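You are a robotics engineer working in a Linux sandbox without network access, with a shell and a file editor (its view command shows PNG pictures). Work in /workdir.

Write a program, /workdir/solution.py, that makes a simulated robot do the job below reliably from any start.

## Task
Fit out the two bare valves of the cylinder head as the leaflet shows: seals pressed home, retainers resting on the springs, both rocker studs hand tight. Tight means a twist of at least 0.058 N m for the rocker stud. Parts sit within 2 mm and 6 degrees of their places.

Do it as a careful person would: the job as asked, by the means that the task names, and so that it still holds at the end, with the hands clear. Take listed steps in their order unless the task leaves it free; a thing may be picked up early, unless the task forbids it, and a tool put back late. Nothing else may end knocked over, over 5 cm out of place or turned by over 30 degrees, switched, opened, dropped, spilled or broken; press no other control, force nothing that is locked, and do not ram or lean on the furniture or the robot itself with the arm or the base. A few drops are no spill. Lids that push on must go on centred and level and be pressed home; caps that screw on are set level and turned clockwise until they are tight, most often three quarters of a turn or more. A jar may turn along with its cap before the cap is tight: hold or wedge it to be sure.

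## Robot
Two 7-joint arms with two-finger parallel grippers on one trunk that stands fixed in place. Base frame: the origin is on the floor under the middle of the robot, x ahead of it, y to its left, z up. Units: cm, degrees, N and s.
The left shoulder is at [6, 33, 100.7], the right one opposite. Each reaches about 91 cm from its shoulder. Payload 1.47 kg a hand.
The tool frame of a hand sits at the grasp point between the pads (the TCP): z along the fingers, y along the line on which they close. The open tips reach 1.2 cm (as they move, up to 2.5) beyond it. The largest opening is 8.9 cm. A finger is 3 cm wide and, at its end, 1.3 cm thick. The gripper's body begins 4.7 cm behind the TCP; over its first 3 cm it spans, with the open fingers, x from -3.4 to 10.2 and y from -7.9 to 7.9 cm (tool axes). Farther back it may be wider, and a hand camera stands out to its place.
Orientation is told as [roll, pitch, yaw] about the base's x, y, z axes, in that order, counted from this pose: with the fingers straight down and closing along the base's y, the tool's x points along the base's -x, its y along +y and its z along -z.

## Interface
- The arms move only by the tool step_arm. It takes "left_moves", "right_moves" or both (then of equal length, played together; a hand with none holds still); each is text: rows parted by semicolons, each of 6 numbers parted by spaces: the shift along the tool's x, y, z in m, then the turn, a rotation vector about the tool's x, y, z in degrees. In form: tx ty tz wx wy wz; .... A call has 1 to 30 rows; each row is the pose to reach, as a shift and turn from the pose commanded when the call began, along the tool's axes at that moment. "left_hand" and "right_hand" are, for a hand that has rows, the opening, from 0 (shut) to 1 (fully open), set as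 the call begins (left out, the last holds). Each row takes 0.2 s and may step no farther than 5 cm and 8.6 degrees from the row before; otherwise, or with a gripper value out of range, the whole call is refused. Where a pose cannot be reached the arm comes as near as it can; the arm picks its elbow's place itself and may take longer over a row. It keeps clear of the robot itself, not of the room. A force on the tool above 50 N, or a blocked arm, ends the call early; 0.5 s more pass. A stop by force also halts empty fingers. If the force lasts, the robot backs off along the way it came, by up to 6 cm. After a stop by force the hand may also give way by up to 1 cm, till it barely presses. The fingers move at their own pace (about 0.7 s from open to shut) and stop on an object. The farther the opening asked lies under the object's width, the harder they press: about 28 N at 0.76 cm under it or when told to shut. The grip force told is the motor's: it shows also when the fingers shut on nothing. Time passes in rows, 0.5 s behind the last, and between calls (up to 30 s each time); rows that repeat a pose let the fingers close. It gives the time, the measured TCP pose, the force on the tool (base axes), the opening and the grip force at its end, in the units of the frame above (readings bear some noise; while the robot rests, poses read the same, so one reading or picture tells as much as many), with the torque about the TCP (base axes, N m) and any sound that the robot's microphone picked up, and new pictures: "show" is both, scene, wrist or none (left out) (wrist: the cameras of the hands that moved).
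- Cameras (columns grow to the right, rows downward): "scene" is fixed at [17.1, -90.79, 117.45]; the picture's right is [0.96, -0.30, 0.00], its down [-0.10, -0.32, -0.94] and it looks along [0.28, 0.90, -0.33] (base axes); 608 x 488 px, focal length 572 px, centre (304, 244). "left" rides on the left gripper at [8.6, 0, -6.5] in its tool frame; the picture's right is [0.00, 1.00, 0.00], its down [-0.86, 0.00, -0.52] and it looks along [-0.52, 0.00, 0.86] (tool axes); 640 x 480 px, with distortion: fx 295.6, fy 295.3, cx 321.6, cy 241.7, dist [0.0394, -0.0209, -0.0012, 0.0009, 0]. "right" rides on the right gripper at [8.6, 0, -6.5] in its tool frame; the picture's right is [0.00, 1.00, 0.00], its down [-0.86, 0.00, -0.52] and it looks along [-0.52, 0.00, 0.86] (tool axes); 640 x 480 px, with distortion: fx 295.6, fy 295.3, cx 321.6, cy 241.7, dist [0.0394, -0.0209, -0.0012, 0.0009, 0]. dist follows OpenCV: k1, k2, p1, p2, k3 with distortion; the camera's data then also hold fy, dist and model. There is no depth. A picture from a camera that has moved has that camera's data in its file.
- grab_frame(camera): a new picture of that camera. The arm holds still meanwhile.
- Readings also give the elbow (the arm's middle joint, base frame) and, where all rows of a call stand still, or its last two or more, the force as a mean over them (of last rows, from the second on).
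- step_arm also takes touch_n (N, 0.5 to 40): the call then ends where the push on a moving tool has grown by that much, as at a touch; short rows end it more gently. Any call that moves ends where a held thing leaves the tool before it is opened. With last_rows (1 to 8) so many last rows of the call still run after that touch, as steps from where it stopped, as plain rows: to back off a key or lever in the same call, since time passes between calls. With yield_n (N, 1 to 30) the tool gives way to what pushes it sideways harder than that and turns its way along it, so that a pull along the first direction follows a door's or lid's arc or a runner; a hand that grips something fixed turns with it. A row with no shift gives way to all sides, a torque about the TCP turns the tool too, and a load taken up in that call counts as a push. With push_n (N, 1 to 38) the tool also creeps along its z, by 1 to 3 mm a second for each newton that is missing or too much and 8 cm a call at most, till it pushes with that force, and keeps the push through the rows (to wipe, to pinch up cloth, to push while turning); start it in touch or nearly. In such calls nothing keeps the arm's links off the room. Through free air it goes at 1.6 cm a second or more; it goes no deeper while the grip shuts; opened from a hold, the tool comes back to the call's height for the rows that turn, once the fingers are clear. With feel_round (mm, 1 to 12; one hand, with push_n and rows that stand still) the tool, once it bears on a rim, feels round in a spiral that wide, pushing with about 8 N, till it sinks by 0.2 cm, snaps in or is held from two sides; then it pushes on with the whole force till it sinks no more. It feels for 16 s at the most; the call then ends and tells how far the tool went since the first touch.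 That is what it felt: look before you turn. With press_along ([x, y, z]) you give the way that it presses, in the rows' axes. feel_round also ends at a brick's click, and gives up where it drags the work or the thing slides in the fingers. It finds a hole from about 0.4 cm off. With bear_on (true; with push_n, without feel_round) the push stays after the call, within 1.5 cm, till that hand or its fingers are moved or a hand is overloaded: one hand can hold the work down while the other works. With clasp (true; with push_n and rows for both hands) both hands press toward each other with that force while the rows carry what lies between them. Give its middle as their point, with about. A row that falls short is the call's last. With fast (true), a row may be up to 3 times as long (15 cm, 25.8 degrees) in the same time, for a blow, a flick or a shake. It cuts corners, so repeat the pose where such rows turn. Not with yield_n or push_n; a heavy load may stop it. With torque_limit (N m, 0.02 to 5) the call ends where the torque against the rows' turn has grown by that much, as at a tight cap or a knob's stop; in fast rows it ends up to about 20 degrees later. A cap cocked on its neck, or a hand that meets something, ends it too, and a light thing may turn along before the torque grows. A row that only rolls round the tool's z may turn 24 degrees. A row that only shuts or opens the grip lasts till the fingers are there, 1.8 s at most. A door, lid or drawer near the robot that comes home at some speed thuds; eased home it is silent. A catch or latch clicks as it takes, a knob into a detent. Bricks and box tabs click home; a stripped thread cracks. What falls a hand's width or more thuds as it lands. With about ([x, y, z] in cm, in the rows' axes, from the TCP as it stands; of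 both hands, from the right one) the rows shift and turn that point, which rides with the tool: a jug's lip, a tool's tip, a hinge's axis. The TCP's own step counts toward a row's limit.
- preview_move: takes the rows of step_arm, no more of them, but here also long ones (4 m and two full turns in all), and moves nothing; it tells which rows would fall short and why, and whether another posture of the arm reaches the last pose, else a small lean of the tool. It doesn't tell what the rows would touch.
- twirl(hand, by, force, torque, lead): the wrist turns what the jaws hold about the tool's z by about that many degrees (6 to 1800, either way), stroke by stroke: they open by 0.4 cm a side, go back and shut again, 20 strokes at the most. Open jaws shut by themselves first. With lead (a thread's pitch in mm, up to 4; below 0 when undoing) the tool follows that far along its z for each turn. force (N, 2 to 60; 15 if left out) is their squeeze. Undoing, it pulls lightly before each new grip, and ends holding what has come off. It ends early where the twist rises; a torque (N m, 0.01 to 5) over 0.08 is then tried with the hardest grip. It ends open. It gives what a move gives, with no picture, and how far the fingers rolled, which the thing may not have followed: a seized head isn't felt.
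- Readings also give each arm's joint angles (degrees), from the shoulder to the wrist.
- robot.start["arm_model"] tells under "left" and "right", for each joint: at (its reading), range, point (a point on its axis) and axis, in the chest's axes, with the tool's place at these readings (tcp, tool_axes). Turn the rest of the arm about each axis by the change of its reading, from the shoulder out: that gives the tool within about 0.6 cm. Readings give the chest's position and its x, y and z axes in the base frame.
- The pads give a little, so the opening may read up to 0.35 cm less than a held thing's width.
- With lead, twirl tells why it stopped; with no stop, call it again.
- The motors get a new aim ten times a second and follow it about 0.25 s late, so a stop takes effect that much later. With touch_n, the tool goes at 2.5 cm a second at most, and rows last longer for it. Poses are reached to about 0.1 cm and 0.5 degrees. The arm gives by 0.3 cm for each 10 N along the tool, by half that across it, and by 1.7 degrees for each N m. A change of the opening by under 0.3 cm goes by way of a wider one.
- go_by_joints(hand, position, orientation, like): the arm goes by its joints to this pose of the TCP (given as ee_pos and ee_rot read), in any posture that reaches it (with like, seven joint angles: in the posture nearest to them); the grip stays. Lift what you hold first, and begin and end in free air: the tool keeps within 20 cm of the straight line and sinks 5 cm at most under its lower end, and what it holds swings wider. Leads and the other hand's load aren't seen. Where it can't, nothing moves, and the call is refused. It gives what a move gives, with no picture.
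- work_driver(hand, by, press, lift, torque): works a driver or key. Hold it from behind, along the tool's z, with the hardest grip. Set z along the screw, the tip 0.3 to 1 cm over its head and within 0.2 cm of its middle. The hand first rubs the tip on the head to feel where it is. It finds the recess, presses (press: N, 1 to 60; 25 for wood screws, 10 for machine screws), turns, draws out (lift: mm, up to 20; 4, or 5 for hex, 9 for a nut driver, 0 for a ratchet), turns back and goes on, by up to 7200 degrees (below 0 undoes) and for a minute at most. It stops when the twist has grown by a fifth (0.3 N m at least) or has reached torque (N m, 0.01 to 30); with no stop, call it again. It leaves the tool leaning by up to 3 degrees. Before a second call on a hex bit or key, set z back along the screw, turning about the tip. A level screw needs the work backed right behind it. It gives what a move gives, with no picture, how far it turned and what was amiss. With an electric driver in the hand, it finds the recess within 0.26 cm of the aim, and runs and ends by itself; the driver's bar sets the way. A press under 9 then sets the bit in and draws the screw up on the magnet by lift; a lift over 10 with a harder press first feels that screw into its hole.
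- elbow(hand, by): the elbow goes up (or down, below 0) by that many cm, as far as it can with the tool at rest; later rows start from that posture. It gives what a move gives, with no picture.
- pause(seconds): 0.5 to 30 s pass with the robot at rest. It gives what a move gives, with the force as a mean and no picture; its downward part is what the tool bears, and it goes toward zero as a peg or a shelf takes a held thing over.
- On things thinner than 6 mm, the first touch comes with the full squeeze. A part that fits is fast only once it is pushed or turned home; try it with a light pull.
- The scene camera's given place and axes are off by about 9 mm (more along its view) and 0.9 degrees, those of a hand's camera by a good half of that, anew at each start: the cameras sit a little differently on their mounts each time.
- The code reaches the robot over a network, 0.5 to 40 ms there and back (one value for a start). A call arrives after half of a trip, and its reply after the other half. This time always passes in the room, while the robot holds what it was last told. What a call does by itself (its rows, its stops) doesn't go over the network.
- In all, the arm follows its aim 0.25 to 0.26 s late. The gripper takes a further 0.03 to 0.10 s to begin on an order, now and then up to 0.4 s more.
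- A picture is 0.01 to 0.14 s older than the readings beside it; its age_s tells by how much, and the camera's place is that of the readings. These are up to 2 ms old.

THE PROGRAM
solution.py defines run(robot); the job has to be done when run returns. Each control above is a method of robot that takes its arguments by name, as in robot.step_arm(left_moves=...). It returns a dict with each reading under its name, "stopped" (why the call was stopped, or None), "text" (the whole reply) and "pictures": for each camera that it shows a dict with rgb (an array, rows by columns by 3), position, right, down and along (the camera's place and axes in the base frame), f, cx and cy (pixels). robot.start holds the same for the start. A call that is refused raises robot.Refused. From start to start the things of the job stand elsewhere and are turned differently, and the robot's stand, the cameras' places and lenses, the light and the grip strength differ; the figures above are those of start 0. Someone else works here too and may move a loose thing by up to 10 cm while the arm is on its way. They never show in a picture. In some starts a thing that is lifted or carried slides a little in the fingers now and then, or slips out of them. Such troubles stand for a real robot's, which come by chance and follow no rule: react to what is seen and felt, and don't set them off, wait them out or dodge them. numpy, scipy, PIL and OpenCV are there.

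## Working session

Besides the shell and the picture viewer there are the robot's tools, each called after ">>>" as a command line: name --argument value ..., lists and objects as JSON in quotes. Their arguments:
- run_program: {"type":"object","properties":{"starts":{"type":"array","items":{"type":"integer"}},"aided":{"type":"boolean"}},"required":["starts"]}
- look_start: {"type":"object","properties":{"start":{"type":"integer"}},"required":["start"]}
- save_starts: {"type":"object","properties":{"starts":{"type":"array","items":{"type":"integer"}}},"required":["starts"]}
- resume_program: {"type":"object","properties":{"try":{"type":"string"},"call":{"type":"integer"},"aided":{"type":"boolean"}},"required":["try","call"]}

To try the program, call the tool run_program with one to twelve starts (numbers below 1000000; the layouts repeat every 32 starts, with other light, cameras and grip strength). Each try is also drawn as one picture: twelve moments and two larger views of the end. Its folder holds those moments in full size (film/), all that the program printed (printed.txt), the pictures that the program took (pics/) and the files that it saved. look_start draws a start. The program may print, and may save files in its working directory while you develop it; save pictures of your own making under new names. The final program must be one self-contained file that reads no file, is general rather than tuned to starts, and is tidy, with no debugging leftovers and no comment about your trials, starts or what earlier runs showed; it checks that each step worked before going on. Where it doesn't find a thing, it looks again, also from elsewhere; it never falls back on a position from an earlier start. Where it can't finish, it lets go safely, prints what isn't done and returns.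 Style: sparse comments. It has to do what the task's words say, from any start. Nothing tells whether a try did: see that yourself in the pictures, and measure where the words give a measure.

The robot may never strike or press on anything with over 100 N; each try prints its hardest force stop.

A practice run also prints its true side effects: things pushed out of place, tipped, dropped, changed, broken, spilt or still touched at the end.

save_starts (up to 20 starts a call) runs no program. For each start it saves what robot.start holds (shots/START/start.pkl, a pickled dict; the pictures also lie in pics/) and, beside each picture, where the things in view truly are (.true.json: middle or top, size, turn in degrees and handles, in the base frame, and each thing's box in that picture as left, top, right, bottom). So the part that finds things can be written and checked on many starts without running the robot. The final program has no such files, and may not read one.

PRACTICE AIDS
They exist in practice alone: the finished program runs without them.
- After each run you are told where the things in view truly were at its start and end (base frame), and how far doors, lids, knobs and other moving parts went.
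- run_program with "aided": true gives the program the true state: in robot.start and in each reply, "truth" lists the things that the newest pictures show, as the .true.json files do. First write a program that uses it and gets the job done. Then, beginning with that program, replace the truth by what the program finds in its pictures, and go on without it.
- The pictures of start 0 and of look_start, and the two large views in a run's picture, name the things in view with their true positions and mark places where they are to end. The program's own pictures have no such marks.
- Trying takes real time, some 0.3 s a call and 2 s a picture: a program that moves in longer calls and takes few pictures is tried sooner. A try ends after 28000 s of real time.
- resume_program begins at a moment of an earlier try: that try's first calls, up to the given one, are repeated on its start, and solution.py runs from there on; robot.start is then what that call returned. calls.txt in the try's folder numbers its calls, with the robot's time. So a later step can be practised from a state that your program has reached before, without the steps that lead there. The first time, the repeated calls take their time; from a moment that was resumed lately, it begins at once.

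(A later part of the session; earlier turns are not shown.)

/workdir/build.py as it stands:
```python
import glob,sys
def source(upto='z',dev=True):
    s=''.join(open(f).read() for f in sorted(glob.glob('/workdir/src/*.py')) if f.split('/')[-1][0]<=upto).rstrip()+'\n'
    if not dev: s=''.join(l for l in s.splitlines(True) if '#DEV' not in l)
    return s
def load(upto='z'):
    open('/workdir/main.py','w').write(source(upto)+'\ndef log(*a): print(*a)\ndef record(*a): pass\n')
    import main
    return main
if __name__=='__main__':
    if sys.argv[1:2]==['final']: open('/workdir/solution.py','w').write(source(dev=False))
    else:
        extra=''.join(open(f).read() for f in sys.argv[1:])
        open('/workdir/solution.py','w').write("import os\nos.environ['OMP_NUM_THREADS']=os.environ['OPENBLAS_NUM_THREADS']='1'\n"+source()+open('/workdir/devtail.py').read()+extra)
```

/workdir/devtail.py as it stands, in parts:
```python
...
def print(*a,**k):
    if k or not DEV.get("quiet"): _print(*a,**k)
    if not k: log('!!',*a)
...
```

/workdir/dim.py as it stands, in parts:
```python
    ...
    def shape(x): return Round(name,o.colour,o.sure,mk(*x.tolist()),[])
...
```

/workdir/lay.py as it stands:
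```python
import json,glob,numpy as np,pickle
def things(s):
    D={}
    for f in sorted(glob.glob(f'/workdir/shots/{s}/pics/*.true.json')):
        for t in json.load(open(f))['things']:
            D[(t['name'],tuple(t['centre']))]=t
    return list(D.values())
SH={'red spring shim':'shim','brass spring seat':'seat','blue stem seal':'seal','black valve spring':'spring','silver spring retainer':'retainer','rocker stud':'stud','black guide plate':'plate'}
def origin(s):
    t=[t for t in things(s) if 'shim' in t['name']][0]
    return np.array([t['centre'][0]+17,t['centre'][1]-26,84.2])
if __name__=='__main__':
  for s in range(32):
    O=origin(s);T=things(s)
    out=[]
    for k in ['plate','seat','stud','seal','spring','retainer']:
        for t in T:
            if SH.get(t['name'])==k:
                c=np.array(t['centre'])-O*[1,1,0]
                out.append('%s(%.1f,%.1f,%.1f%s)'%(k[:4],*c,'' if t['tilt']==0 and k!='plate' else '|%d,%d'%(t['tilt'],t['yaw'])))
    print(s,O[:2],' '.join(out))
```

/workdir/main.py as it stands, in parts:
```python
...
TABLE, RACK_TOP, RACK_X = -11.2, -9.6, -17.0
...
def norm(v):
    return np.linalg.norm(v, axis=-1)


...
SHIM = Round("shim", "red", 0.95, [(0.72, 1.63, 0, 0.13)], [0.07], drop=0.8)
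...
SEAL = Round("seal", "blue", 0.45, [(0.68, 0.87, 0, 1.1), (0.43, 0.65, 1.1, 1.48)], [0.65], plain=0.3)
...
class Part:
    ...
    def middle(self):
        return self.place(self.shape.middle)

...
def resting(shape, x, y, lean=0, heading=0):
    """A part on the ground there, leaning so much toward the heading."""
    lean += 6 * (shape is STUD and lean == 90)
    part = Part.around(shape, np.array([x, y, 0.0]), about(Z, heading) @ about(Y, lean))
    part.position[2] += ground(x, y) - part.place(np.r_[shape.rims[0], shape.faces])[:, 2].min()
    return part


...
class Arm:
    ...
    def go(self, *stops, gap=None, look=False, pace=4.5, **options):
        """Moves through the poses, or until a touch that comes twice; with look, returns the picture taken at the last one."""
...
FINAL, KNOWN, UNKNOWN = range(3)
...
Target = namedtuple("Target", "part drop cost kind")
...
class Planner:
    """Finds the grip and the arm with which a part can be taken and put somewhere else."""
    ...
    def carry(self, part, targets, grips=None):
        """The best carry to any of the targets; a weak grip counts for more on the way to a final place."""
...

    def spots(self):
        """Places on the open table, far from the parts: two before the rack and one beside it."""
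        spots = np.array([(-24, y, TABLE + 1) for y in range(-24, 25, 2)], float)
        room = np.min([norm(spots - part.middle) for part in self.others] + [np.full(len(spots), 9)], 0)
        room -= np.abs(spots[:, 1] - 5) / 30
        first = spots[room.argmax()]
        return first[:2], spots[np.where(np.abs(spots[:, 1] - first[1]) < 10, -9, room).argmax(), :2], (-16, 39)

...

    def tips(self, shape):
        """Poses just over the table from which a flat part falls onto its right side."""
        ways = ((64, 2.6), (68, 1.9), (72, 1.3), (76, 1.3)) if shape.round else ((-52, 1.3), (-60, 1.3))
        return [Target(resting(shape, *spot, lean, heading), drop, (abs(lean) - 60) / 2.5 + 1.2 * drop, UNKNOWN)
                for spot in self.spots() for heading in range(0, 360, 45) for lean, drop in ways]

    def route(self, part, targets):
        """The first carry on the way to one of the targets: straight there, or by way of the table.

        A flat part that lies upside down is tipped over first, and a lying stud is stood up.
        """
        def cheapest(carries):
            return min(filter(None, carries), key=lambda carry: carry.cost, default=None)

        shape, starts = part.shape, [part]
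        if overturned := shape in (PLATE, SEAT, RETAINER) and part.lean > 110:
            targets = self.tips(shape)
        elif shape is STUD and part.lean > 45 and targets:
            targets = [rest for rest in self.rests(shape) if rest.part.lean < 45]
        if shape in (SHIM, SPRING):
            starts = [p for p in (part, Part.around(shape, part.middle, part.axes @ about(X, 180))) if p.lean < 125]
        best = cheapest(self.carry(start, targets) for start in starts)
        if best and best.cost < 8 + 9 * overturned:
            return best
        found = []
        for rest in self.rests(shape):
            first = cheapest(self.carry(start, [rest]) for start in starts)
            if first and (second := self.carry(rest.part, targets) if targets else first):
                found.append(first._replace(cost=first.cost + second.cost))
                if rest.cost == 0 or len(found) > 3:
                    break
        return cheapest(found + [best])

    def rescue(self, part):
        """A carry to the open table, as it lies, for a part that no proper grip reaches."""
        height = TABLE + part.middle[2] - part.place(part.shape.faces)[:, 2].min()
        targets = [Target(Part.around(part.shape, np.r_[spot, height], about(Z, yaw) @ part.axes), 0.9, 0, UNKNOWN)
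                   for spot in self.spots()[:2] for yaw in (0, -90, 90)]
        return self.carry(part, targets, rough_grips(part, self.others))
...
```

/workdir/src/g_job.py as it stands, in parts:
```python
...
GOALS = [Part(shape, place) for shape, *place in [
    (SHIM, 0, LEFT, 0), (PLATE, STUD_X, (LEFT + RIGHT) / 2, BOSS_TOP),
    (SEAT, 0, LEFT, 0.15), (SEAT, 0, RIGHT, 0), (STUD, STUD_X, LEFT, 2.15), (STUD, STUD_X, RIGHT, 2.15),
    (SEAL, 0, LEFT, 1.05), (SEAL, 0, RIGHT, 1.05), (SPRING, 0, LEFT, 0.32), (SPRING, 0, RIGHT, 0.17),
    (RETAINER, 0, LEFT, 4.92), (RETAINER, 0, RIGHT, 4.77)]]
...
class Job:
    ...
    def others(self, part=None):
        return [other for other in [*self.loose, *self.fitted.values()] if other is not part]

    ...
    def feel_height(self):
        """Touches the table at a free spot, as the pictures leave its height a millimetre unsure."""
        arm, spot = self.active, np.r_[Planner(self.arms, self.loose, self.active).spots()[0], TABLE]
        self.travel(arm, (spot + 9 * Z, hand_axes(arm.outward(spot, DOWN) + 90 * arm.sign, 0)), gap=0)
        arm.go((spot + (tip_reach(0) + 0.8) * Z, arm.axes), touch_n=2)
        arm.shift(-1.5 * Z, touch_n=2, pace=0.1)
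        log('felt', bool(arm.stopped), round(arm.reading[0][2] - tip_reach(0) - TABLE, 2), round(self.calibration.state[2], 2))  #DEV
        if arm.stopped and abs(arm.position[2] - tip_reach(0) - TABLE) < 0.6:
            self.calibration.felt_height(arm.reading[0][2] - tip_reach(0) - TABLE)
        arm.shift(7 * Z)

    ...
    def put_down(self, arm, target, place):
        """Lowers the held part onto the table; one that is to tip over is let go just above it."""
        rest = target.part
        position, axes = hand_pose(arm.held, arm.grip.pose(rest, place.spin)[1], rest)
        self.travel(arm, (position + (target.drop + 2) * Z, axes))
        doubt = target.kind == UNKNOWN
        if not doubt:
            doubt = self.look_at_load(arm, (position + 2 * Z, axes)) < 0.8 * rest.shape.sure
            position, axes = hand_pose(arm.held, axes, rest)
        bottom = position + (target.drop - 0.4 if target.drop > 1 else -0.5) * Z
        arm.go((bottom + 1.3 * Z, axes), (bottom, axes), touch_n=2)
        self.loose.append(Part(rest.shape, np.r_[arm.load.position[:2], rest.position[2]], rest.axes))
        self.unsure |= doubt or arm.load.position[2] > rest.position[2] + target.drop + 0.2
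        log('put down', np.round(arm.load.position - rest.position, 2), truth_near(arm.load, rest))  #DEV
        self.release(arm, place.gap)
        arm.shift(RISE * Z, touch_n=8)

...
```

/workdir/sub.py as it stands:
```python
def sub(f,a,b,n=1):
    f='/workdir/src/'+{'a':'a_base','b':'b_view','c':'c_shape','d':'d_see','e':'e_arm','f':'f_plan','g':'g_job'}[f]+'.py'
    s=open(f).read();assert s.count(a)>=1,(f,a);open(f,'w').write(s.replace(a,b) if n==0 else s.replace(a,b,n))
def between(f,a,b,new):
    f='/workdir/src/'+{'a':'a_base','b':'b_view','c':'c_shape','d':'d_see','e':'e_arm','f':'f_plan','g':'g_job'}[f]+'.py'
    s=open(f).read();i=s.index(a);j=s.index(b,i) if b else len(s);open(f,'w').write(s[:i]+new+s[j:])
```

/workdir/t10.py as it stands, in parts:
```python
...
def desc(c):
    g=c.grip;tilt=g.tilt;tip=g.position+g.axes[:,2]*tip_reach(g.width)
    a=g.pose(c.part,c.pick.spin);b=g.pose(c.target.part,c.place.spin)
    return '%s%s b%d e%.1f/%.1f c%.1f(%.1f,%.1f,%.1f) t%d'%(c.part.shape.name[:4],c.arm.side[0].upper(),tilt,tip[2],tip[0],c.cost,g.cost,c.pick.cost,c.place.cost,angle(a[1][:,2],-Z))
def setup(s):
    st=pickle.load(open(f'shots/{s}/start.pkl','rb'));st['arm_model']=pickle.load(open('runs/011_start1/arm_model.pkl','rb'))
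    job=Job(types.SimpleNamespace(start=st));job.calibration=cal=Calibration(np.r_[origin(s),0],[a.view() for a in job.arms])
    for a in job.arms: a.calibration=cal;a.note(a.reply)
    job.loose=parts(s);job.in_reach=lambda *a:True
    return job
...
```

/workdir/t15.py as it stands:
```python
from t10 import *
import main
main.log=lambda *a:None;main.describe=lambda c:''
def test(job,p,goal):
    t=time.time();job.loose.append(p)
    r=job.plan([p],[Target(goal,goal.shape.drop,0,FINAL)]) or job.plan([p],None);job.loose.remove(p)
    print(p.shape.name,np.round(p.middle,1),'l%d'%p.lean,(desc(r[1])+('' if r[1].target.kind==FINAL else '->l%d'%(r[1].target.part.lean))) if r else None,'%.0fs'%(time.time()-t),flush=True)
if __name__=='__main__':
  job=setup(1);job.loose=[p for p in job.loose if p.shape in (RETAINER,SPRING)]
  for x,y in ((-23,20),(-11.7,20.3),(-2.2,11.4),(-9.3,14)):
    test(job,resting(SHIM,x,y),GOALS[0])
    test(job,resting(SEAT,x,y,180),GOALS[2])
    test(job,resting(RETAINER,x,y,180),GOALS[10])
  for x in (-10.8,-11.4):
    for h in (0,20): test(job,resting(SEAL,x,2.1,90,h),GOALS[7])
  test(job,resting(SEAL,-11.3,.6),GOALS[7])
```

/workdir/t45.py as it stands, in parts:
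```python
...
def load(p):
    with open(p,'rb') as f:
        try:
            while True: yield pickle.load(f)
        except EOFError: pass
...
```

View /workdir/runs/032_start259/film.png

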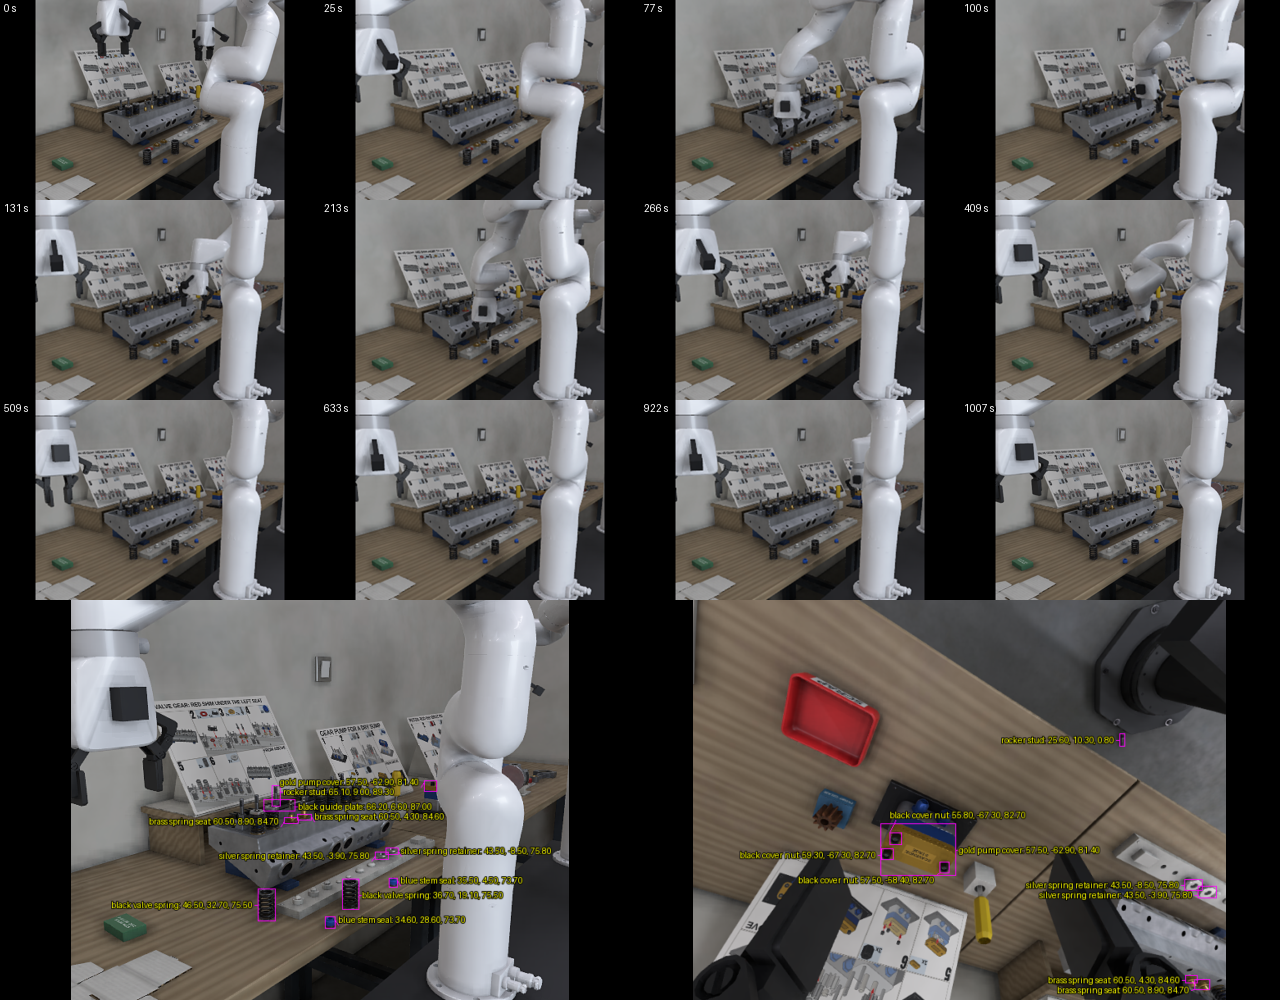

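```bash
cd /workdir && cat > e2.py <<'EOF'
from sub import *
between('f','    def spots(self):','    def tips(self','''    def roomiest(self, spots):
        """The spot that lies farthest from the parts; of those with room enough, the first."""
        room = [min([norm(spot - part.middle[:2]) for part in self.others] + [9]) for spot in spots]
        return np.array(spots[np.argmax(room)], float)

    def front_spots(self):
        """Two free places on the table before the rack."""
        spots = [(-24, y) for y in sorted(range(-24, 25, 2), key=lambda y: abs(y - 5))]
        first = self.roomiest(spots)
        return first, self.roomiest([spot for spot in spots if abs(spot[1] - first[1]) >= 10])

    def side_spots(self):
        """A free place at each end of the rack, well clear of the table's edge."""
        return [self.roomiest([(x, y) for x in (-16, -12, -20)]) for y in (38, -37)]

    def rests(self, shape):
        """Poses in which a part may be put down for a new grip."""
        headings = [0] if shape.round else [0, 90, 270]
        ways = [(0, headings, 0.1, 0)]
        if shape.height > 1.3:
            ways.append((90, range(0, 360, 45), 0.7, 1))
        elif shape is not SHIM:
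            ways.append((180, headings, 0.1, 0) if shape.round else (202, headings, 0.5, 0))
        spots = [*product(self.side_spots(), [0]), *product(self.front_spots(), [2])]
        return [Target(resting(shape, *spot, lean, heading), drop, cost + risk, KNOWN)
                for lean, headings, drop, cost in ways for spot, risk in spots for heading in headings]

''')
sub('f','''for spot in self.spots() for heading in range(0, 360, 45) for lean, drop in ways]''','''for spot in (*self.front_spots(), self.side_spots()[0]) for heading in range(0, 360, 45) for lean, drop in ways]''')
sub('f','for spot in self.spots()[:2] for yaw','for spot in self.front_spots() for yaw')
sub('f','if rest.cost == 0 or len(found) > 3:','if abs(rest.part.lean - 90) > 45 or len(found) > 3:')
sub('g','self.active).spots()[0], TABLE]','self.active).front_spots()[0], TABLE]')
sub('g','''        bottom = position + (target.drop - 0.4 if target.drop > 1 else -0.5) * Z
        arm.go((bottom + 1.3 * Z, axes), (bottom, axes), touch_n=2)
''','''        heights = (target.drop + 0.9, target.drop - 0.4) if target.drop > 1 else (1, -1.2)
        arm.go(*[(position + height * Z, axes) for height in heights], touch_n=2)
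''')
EOF
python3 e2.py; python3 -c "import build;build.load()"; (python3 t10.py 0 3 11 12 5 8 9 14 31 > o1.txt & sleep 2; python3 t10.py 13 17 19 23 15 24 26 > o2.txt; wait); cat o1.txt o2.txt | sed -e 's/| [SH][lr][0-9]*\/[0-9]* *//g' | cut -c1-400
```

```text
Still running in the background as job /tmp/bash_jobs.1000/ae9e394deffd (pid 4900).
```

```bash
cat /tmp/bash_jobs.1000/ae9e394deffd/stdout /tmp/bash_jobs.1000/ae9e394deffd/stderr
```

```text
0 58s studL b45 e3.1/-0.5 c9.8(2.9,5.6,1.1) t51->l0 11s 
3 36s studR b52 e4.0/-0.4 c9.3(2.3,5.1,1.5) t44->l0 8s 
11 40s studL b58 e4.1/0.5 c13.0(4.8,4.6,3.3) t38->l0 8s 
12 77s studR b122 e1.6/-0.3 c15.5(4.1,1.8,0.8) t26->l96 42s | studL b52 e4.0/-0.4 c7.4(2.3,3.4,1.4) t44->l0 5s | sealL b38 e1.1/0.3 c14.4(5.4,5.0,1.2) t38->l0 10s
5 44s Sl0/165 | sealL b32 e0.9/-0.2 c16.9(8.0,5.3,1.0) t32->l0 9s | spriL b45 e3.9/0.4 c5.3(0.8,2.9,1.4) t45 26s
8 49s Sl0/165 | spriL b58 e3.2/-0.1 c6.8(1.2,2.4,3.0) t32 28s
9 139s Sl0/165 | spriR b114 e3.2/-0.0 c9.7(1.1,1.5,0.4) t24->l90 109s
14 113s guidR b18 e0.9/1.5 c7.4(3.4,0.4,1.6) t18 2s | seatR b11 e0.6/-1.4 c5.1(2.3,0.3,2.2) t11 17s | sealL b32 e0.9/-1.0 c5.3(2.0,2.0,1.0) t32 10s | spriL b58 e4.1/0.3 c5.0(0.8,1.4,2.6) t32 31s
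31 127s Sl0/165 | sealR b114 e1.8/0.7 c23.2(8.1,3.8,1.3) t26->l90 57s | sealR b25 e-0.2/-0.7 c8.7(1.2,5.5,1.7) t65 27s | spriL b58 e3.2/-0.1 c6.9(1.2,2.2,3.2) t34 24s
13 81s studL b114 e2.1/0.3 c12.2(1.5,2.1,0.3) t18->l96 46s | studL b52 e4.0/-0.4 c7.0(2.3,2.9,1.4) t44->l0 6s 
17 107s studL b18 e4.2/0.8 c2.4(0.7,1.2,0.2) t18 25s | studL b114 e2.1/0.3 c12.4(1.5,1.9,0.4) t18->l96 61s | studL b52 e4.0/-0.4 c7.3(2.3,3.2,1.4) t44->l0 6s 
19 99s guidR b18 e0.9/1.5 c7.5(3.4,0.4,1.6) t18 2s | seatR b11 e0.6/-1.4 c5.1(2.3,0.3,2.2) t11 19s | studL b58 e3.6/0.2 c8.4(2.2,3.1,2.8) t38->l0 8s | sealR b11 e0.4/-1.1 c3.5(1.1,0.9,1.2) t11 28s
23 109s studR b38 e4.4/-0.8 c11.1(3.3,6.7,0.7) t57->l0 10s | sealL b114 e1.7/0.1 c15.2(2.1,1.8,0.6) t24->l90 39s | sealL b38 e-0.1/-0.7 c9.4(2.6,3.4,2.8) t52 48s
15 65s Sl0/165 | NONE seal [ -7.8   7.5 -10.1] l61
24 109s Sl0/165 | sealL b38 e1.1/0.3 c13.7(5.4,4.5,1.2) t38->l0 8s | sealL b122 e-0.1/0.7 c19.4(1.8,5.6,1.2) t57->l90 52s | sealL b38 e-0.1/-0.7 c9.6(2.6,3.6,2.7) t52 44s
26 63s Sr0/165 | NONE seal [ -7.9   2.1 -10.3] l90
```

```bash
cd /workdir && cat > t47.py <<'EOF'
from t15 import *
job=setup(31)
for p in job.loose: 
    if p.shape is SEAL: print(np.round(p.middle,1),p.lean,np.round(p.axes[:,2],2))
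p=[p for p in job.loose if p.shape is SEAL and p.lean>45][0]
pl=Planner(job.arms,job.others(p),None)
for r in pl.rests(SEAL):
    t=time.time();c=pl.carry(p,[r])
    if c:
        d=pl.carry(r.part,[Target(GOALS[6],0,0,FINAL)])
        print(np.round(r.part.middle),r.part.lean,np.round(r.part.axes[:2,2],1),desc(c),d and desc(d),'%.0f'%(time.time()-t),flush=True)
EOF
timeout 400 python3 t47.py; grep -h "plan == seal" runs/0*start{31,255,159}/dev.txt | cut -c1-140
```

```text
[-12.5 -13.3 -10.4] 0.34061568777319257 [-0.01  0.    1.  ]
[-12.7 -17.1 -10.3] 89.7405116775639 [ 0.86 -0.51  0.  ]
[-16.  38. -10.] 90.0 [1. 0.] sealR b114 e1.8/0.7 c15.2(8.1,3.9,1.9) t26 sealL b52 e0.2/0.3 c12.4(4.3,1.2,2.9) t38 9
[-16.  38. -10.] 90.0 [0.7 0.7] sealL b114 e1.8/0.7 c13.6(8.1,3.2,1.0) t26 sealL b38 e0.0/-0.8 c12.4(3.9,3.7,1.7) t52 7
[-16.  38. -10.] 90.0 [0. 1.] sealL b114 e1.8/0.7 c13.4(8.1,3.2,0.9) t26 sealL b58 e0.3/-0.4 c19.4(6.3,2.2,3.1) t33 10
[-16.  38. -10.] 90.0 [-0.7  0.7] sealR b114 e1.8/0.7 c13.7(8.1,3.9,0.4) t26 sealR b58 e0.3/-0.4 c23.6(6.3,5.4,4.1) t33 11
[-16.  38. -10.] 90.0 [-1.  0.] sealR b114 e1.8/0.7 c14.6(8.1,3.9,1.3) t26 sealR b25 e-0.2/-0.7 c8.1(1.2,5.5,1.1) t65 5
[-16.  38. -10.] 90.0 [-0.7 -0.7] sealL b114 e1.8/0.7 c13.7(8.1,3.2,1.1) t26 sealR b45 e0.2/-0.2 c12.7(2.7,6.9,2.5) t45 7
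[-16.  38. -10.] 90.0 [-0. -1.] sealL b114 e1.8/0.7 c13.4(8.1,3.2,0.8) t26 sealR b45 e0.2/-0.2 c11.0(2.7,5.1,2.5) t45 6
[-16.  38. -10.] 90.0 [ 0.7 -0.7] sealL b114 e1.8/0.7 c14.0(8.1,3.2,1.4) t26 sealR b38 e-0.1/-0.7 c7.8(2.6,2.5,2.1) t52 6
[-12. -37. -10.] 90.0 [1. 0.] sealL b114 e1.8/0.7 c16.6(8.1,3.2,4.0) t26 sealR b52 e0.2/0.3 c13.1(4.3,1.3,3.6) t38 6
[-12. -37. -10.] 90.0 [-0.7  0.7] sealR b114 e1.8/0.7 c15.3(8.1,3.9,2.0) t26 sealL b38 e-0.1/-0.7 c9.6(2.6,4.5,1.9) t52 4
[-12. -37. -10.] 90.0 [-0.7 -0.7] sealR b114 e1.8/0.7 c14.8(8.1,3.9,1.5) t26 None 6
[-12. -37. -10.] 90.0 [-0. -1.] sealR b122 e1.7/0.8 c15.7(8.1,5.3,1.0) t33 None 7
[-12. -37. -10.] 90.0 [ 0.7 -0.7] sealR b114 e1.8/0.7 c14.6(8.1,3.9,1.2) t26 None 8
[-24.   8. -10.] 90.0 [1. 0.] sealL b114 e1.8/0.7 c17.0(8.1,3.2,2.4) t26 sealL b45 e0.2/-0.2 c8.7(2.7,3.4,1.9) t45 6
[-24.   8. -10.] 90.0 [0.7 0.7] sealL b114 e1.8/0.7 c16.6(8.1,3.2,2.0) t26 sealL b45 e0.2/-0.2 c8.5(2.7,3.3,1.9) t45 5
[-24.   8. -10.] 90.0 [0. 1.] sealR b114 e1.8/0.7 c16.0(8.1,3.9,0.7) t26 sealR b38 e0.0/-0.8 c13.8(3.9,4.8,1.9) t52 6
[-24.   8. -10.] 90.0 [-0.7  0.7] sealR b114 e1.8/0.7 c15.9(8.1,3.9,0.6) t26 sealR b38 e-0.1/-0.7 c10.6(2.6,5.3,2.1) t52 5
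[-24.   8. -10.] 90.0 [-1.  0.] sealL b114 e1.8/0.7 c15.6(8.1,3.2,1.0) t26 sealL b38 e0.0/-0.8 c14.2(3.9,5.5,1.7) t52 7
[-24.   8. -10.] 90.0 [-0.7 -0.7] sealL b114 e1.8/0.7 c15.1(8.1,3.2,0.6) t26 sealL b32 e-0.1/-0.7 c9.8(2.0,5.7,1.7) t58 5
[-24.   8. -10.] 90.0 [-0. -1.] sealL b114 e1.8/0.7 c15.3(8.1,3.2,0.7) t26 sealL b58 e0.6/-0.0 c13.8(4.2,2.4,3.3) t32 6
[-24.   8. -10.] 90.0 [ 0.7 -0.7] sealR b114 e1.8/0.7 c17.3(8.1,3.9,1.9) t26 sealR b45 e0.2/-0.2 c9.2(2.7,3.3,2.5) t45 5
[-24.  18. -10.] 90.0 [1. 0.] sealL b114 e1.8/0.7 c17.1(8.1,3.2,2.5) t26 sealR b45 e0.2/-0.2 c9.0(2.7,3.1,2.5) t45 6
[-24.  18. -10.] 90.0 [0.7 0.7] sealL b114 e1.8/0.7 c16.0(8.1,3.2,1.5) t26 sealL b58 e0.6/-0.0 c12.9(4.2,1.6,3.3) t32 9
[-24.  18. -10.] 90.0 [0. 1.] sealL b114 e1.8/0.7 c16.1(8.1,3.2,1.5) t26 sealR b52 e0.2/0.3 c14.5(4.3,2.7,3.6) t38 8
[-24.  18. -10.] 90.0 [-0.7  0.7] sealR b114 e1.8/0.7 c15.8(8.1,3.9,0.5) t26 sealR b25 e-0.2/-0.7 c8.7(1.2,6.0,1.1) t65 5
[-24.  18. -10.] 90.0 [-1.  0.] sealL b114 e1.8/0.7 c15.8(8.1,3.2,1.2) t26 sealR b38 e-0.1/-0.7 c10.7(2.6,5.4,2.1) t52 6
[-24.  18. -10.] 90.0 [-0.7 -0.7] sealL b114 e1.8/0.7 c15.3(8.1,3.2,0.7) t26 sealL b32 e0.1/-0.8 c14.1(3.7,6.4,1.4) t58 9
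[-24.  18. -10.] 90.0 [-0. -1.] sealL b114 e1.8/0.7 c15.7(8.1,3.2,1.1) t26 sealL b52 e0.2/0.3 c13.0(4.3,1.9,2.9) t38 9
[-24.  18. -10.] 90.0 [ 0.7 -0.7] sealR b114 e1.8/0.7 c17.7(8.1,3.9,2.4) t26 sealR b38 e-0.1/-0.7 c8.4(2.6,3.1,2.1) t52 8
311  703 plan == seal [-12.5 -13.3 -10.4] left b0 e0.1/0.0 c3.8(0.6,2.3,0.6) t0 gap0.7 way2 
329  745 plan == seal [-12.7 -17.2 -10.3] left b122 e2.0/0.5 c21.1(4.4,4.5,3.1) t33 gap0.7 way5 REST [-24.   4. -10.]
342  798 plan == seal [-24.    4.1 -10.3] left b38 e-0.1/-0.7 c8.1(2.6,3.2,2.0) t52 gap1.3 way2 
368  870 plan == seal [-24.3   4.2 -10.3] right b58 e0.6/-0.0 c13.0(4.2,1.4,3.9) t32 gap1.3 way2 
582 1202 plan == seal [-12.5 -13.3 -10.4] left b0 e0.1/0.0 c2.9(0.6,1.5,0.5) t0 gap1.3 way2 
602 1242 plan == seal [-12.7 -17.2 -10.3] left b135 e1.9/0.8 c16.4(5.1,1.9,1.6) t46 gap1.3 way2 REST [-24.   4. -10.]
628 1325 plan == seal [-12.6 -17.2 -10.3] left b-105 e1.3/0.4 c9.7(0.9,1.4,0.2) t15 gap1.3 way2 REST [-24.   4. -10.]
645 1386 plan == seal [-24.1   4.  -10.3] right b-25 e-0.2/-0.7 c6.1(1.2,3.4,1.2) t65 gap1.3 way2 grep: runs/0*start31/dev.txt: No such file or directory
```

```bash
cd /workdir && python3 build.py && rm -rf bak/src_c12a && cp -r src bak/src_c12a
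```

```text
(no output)
```

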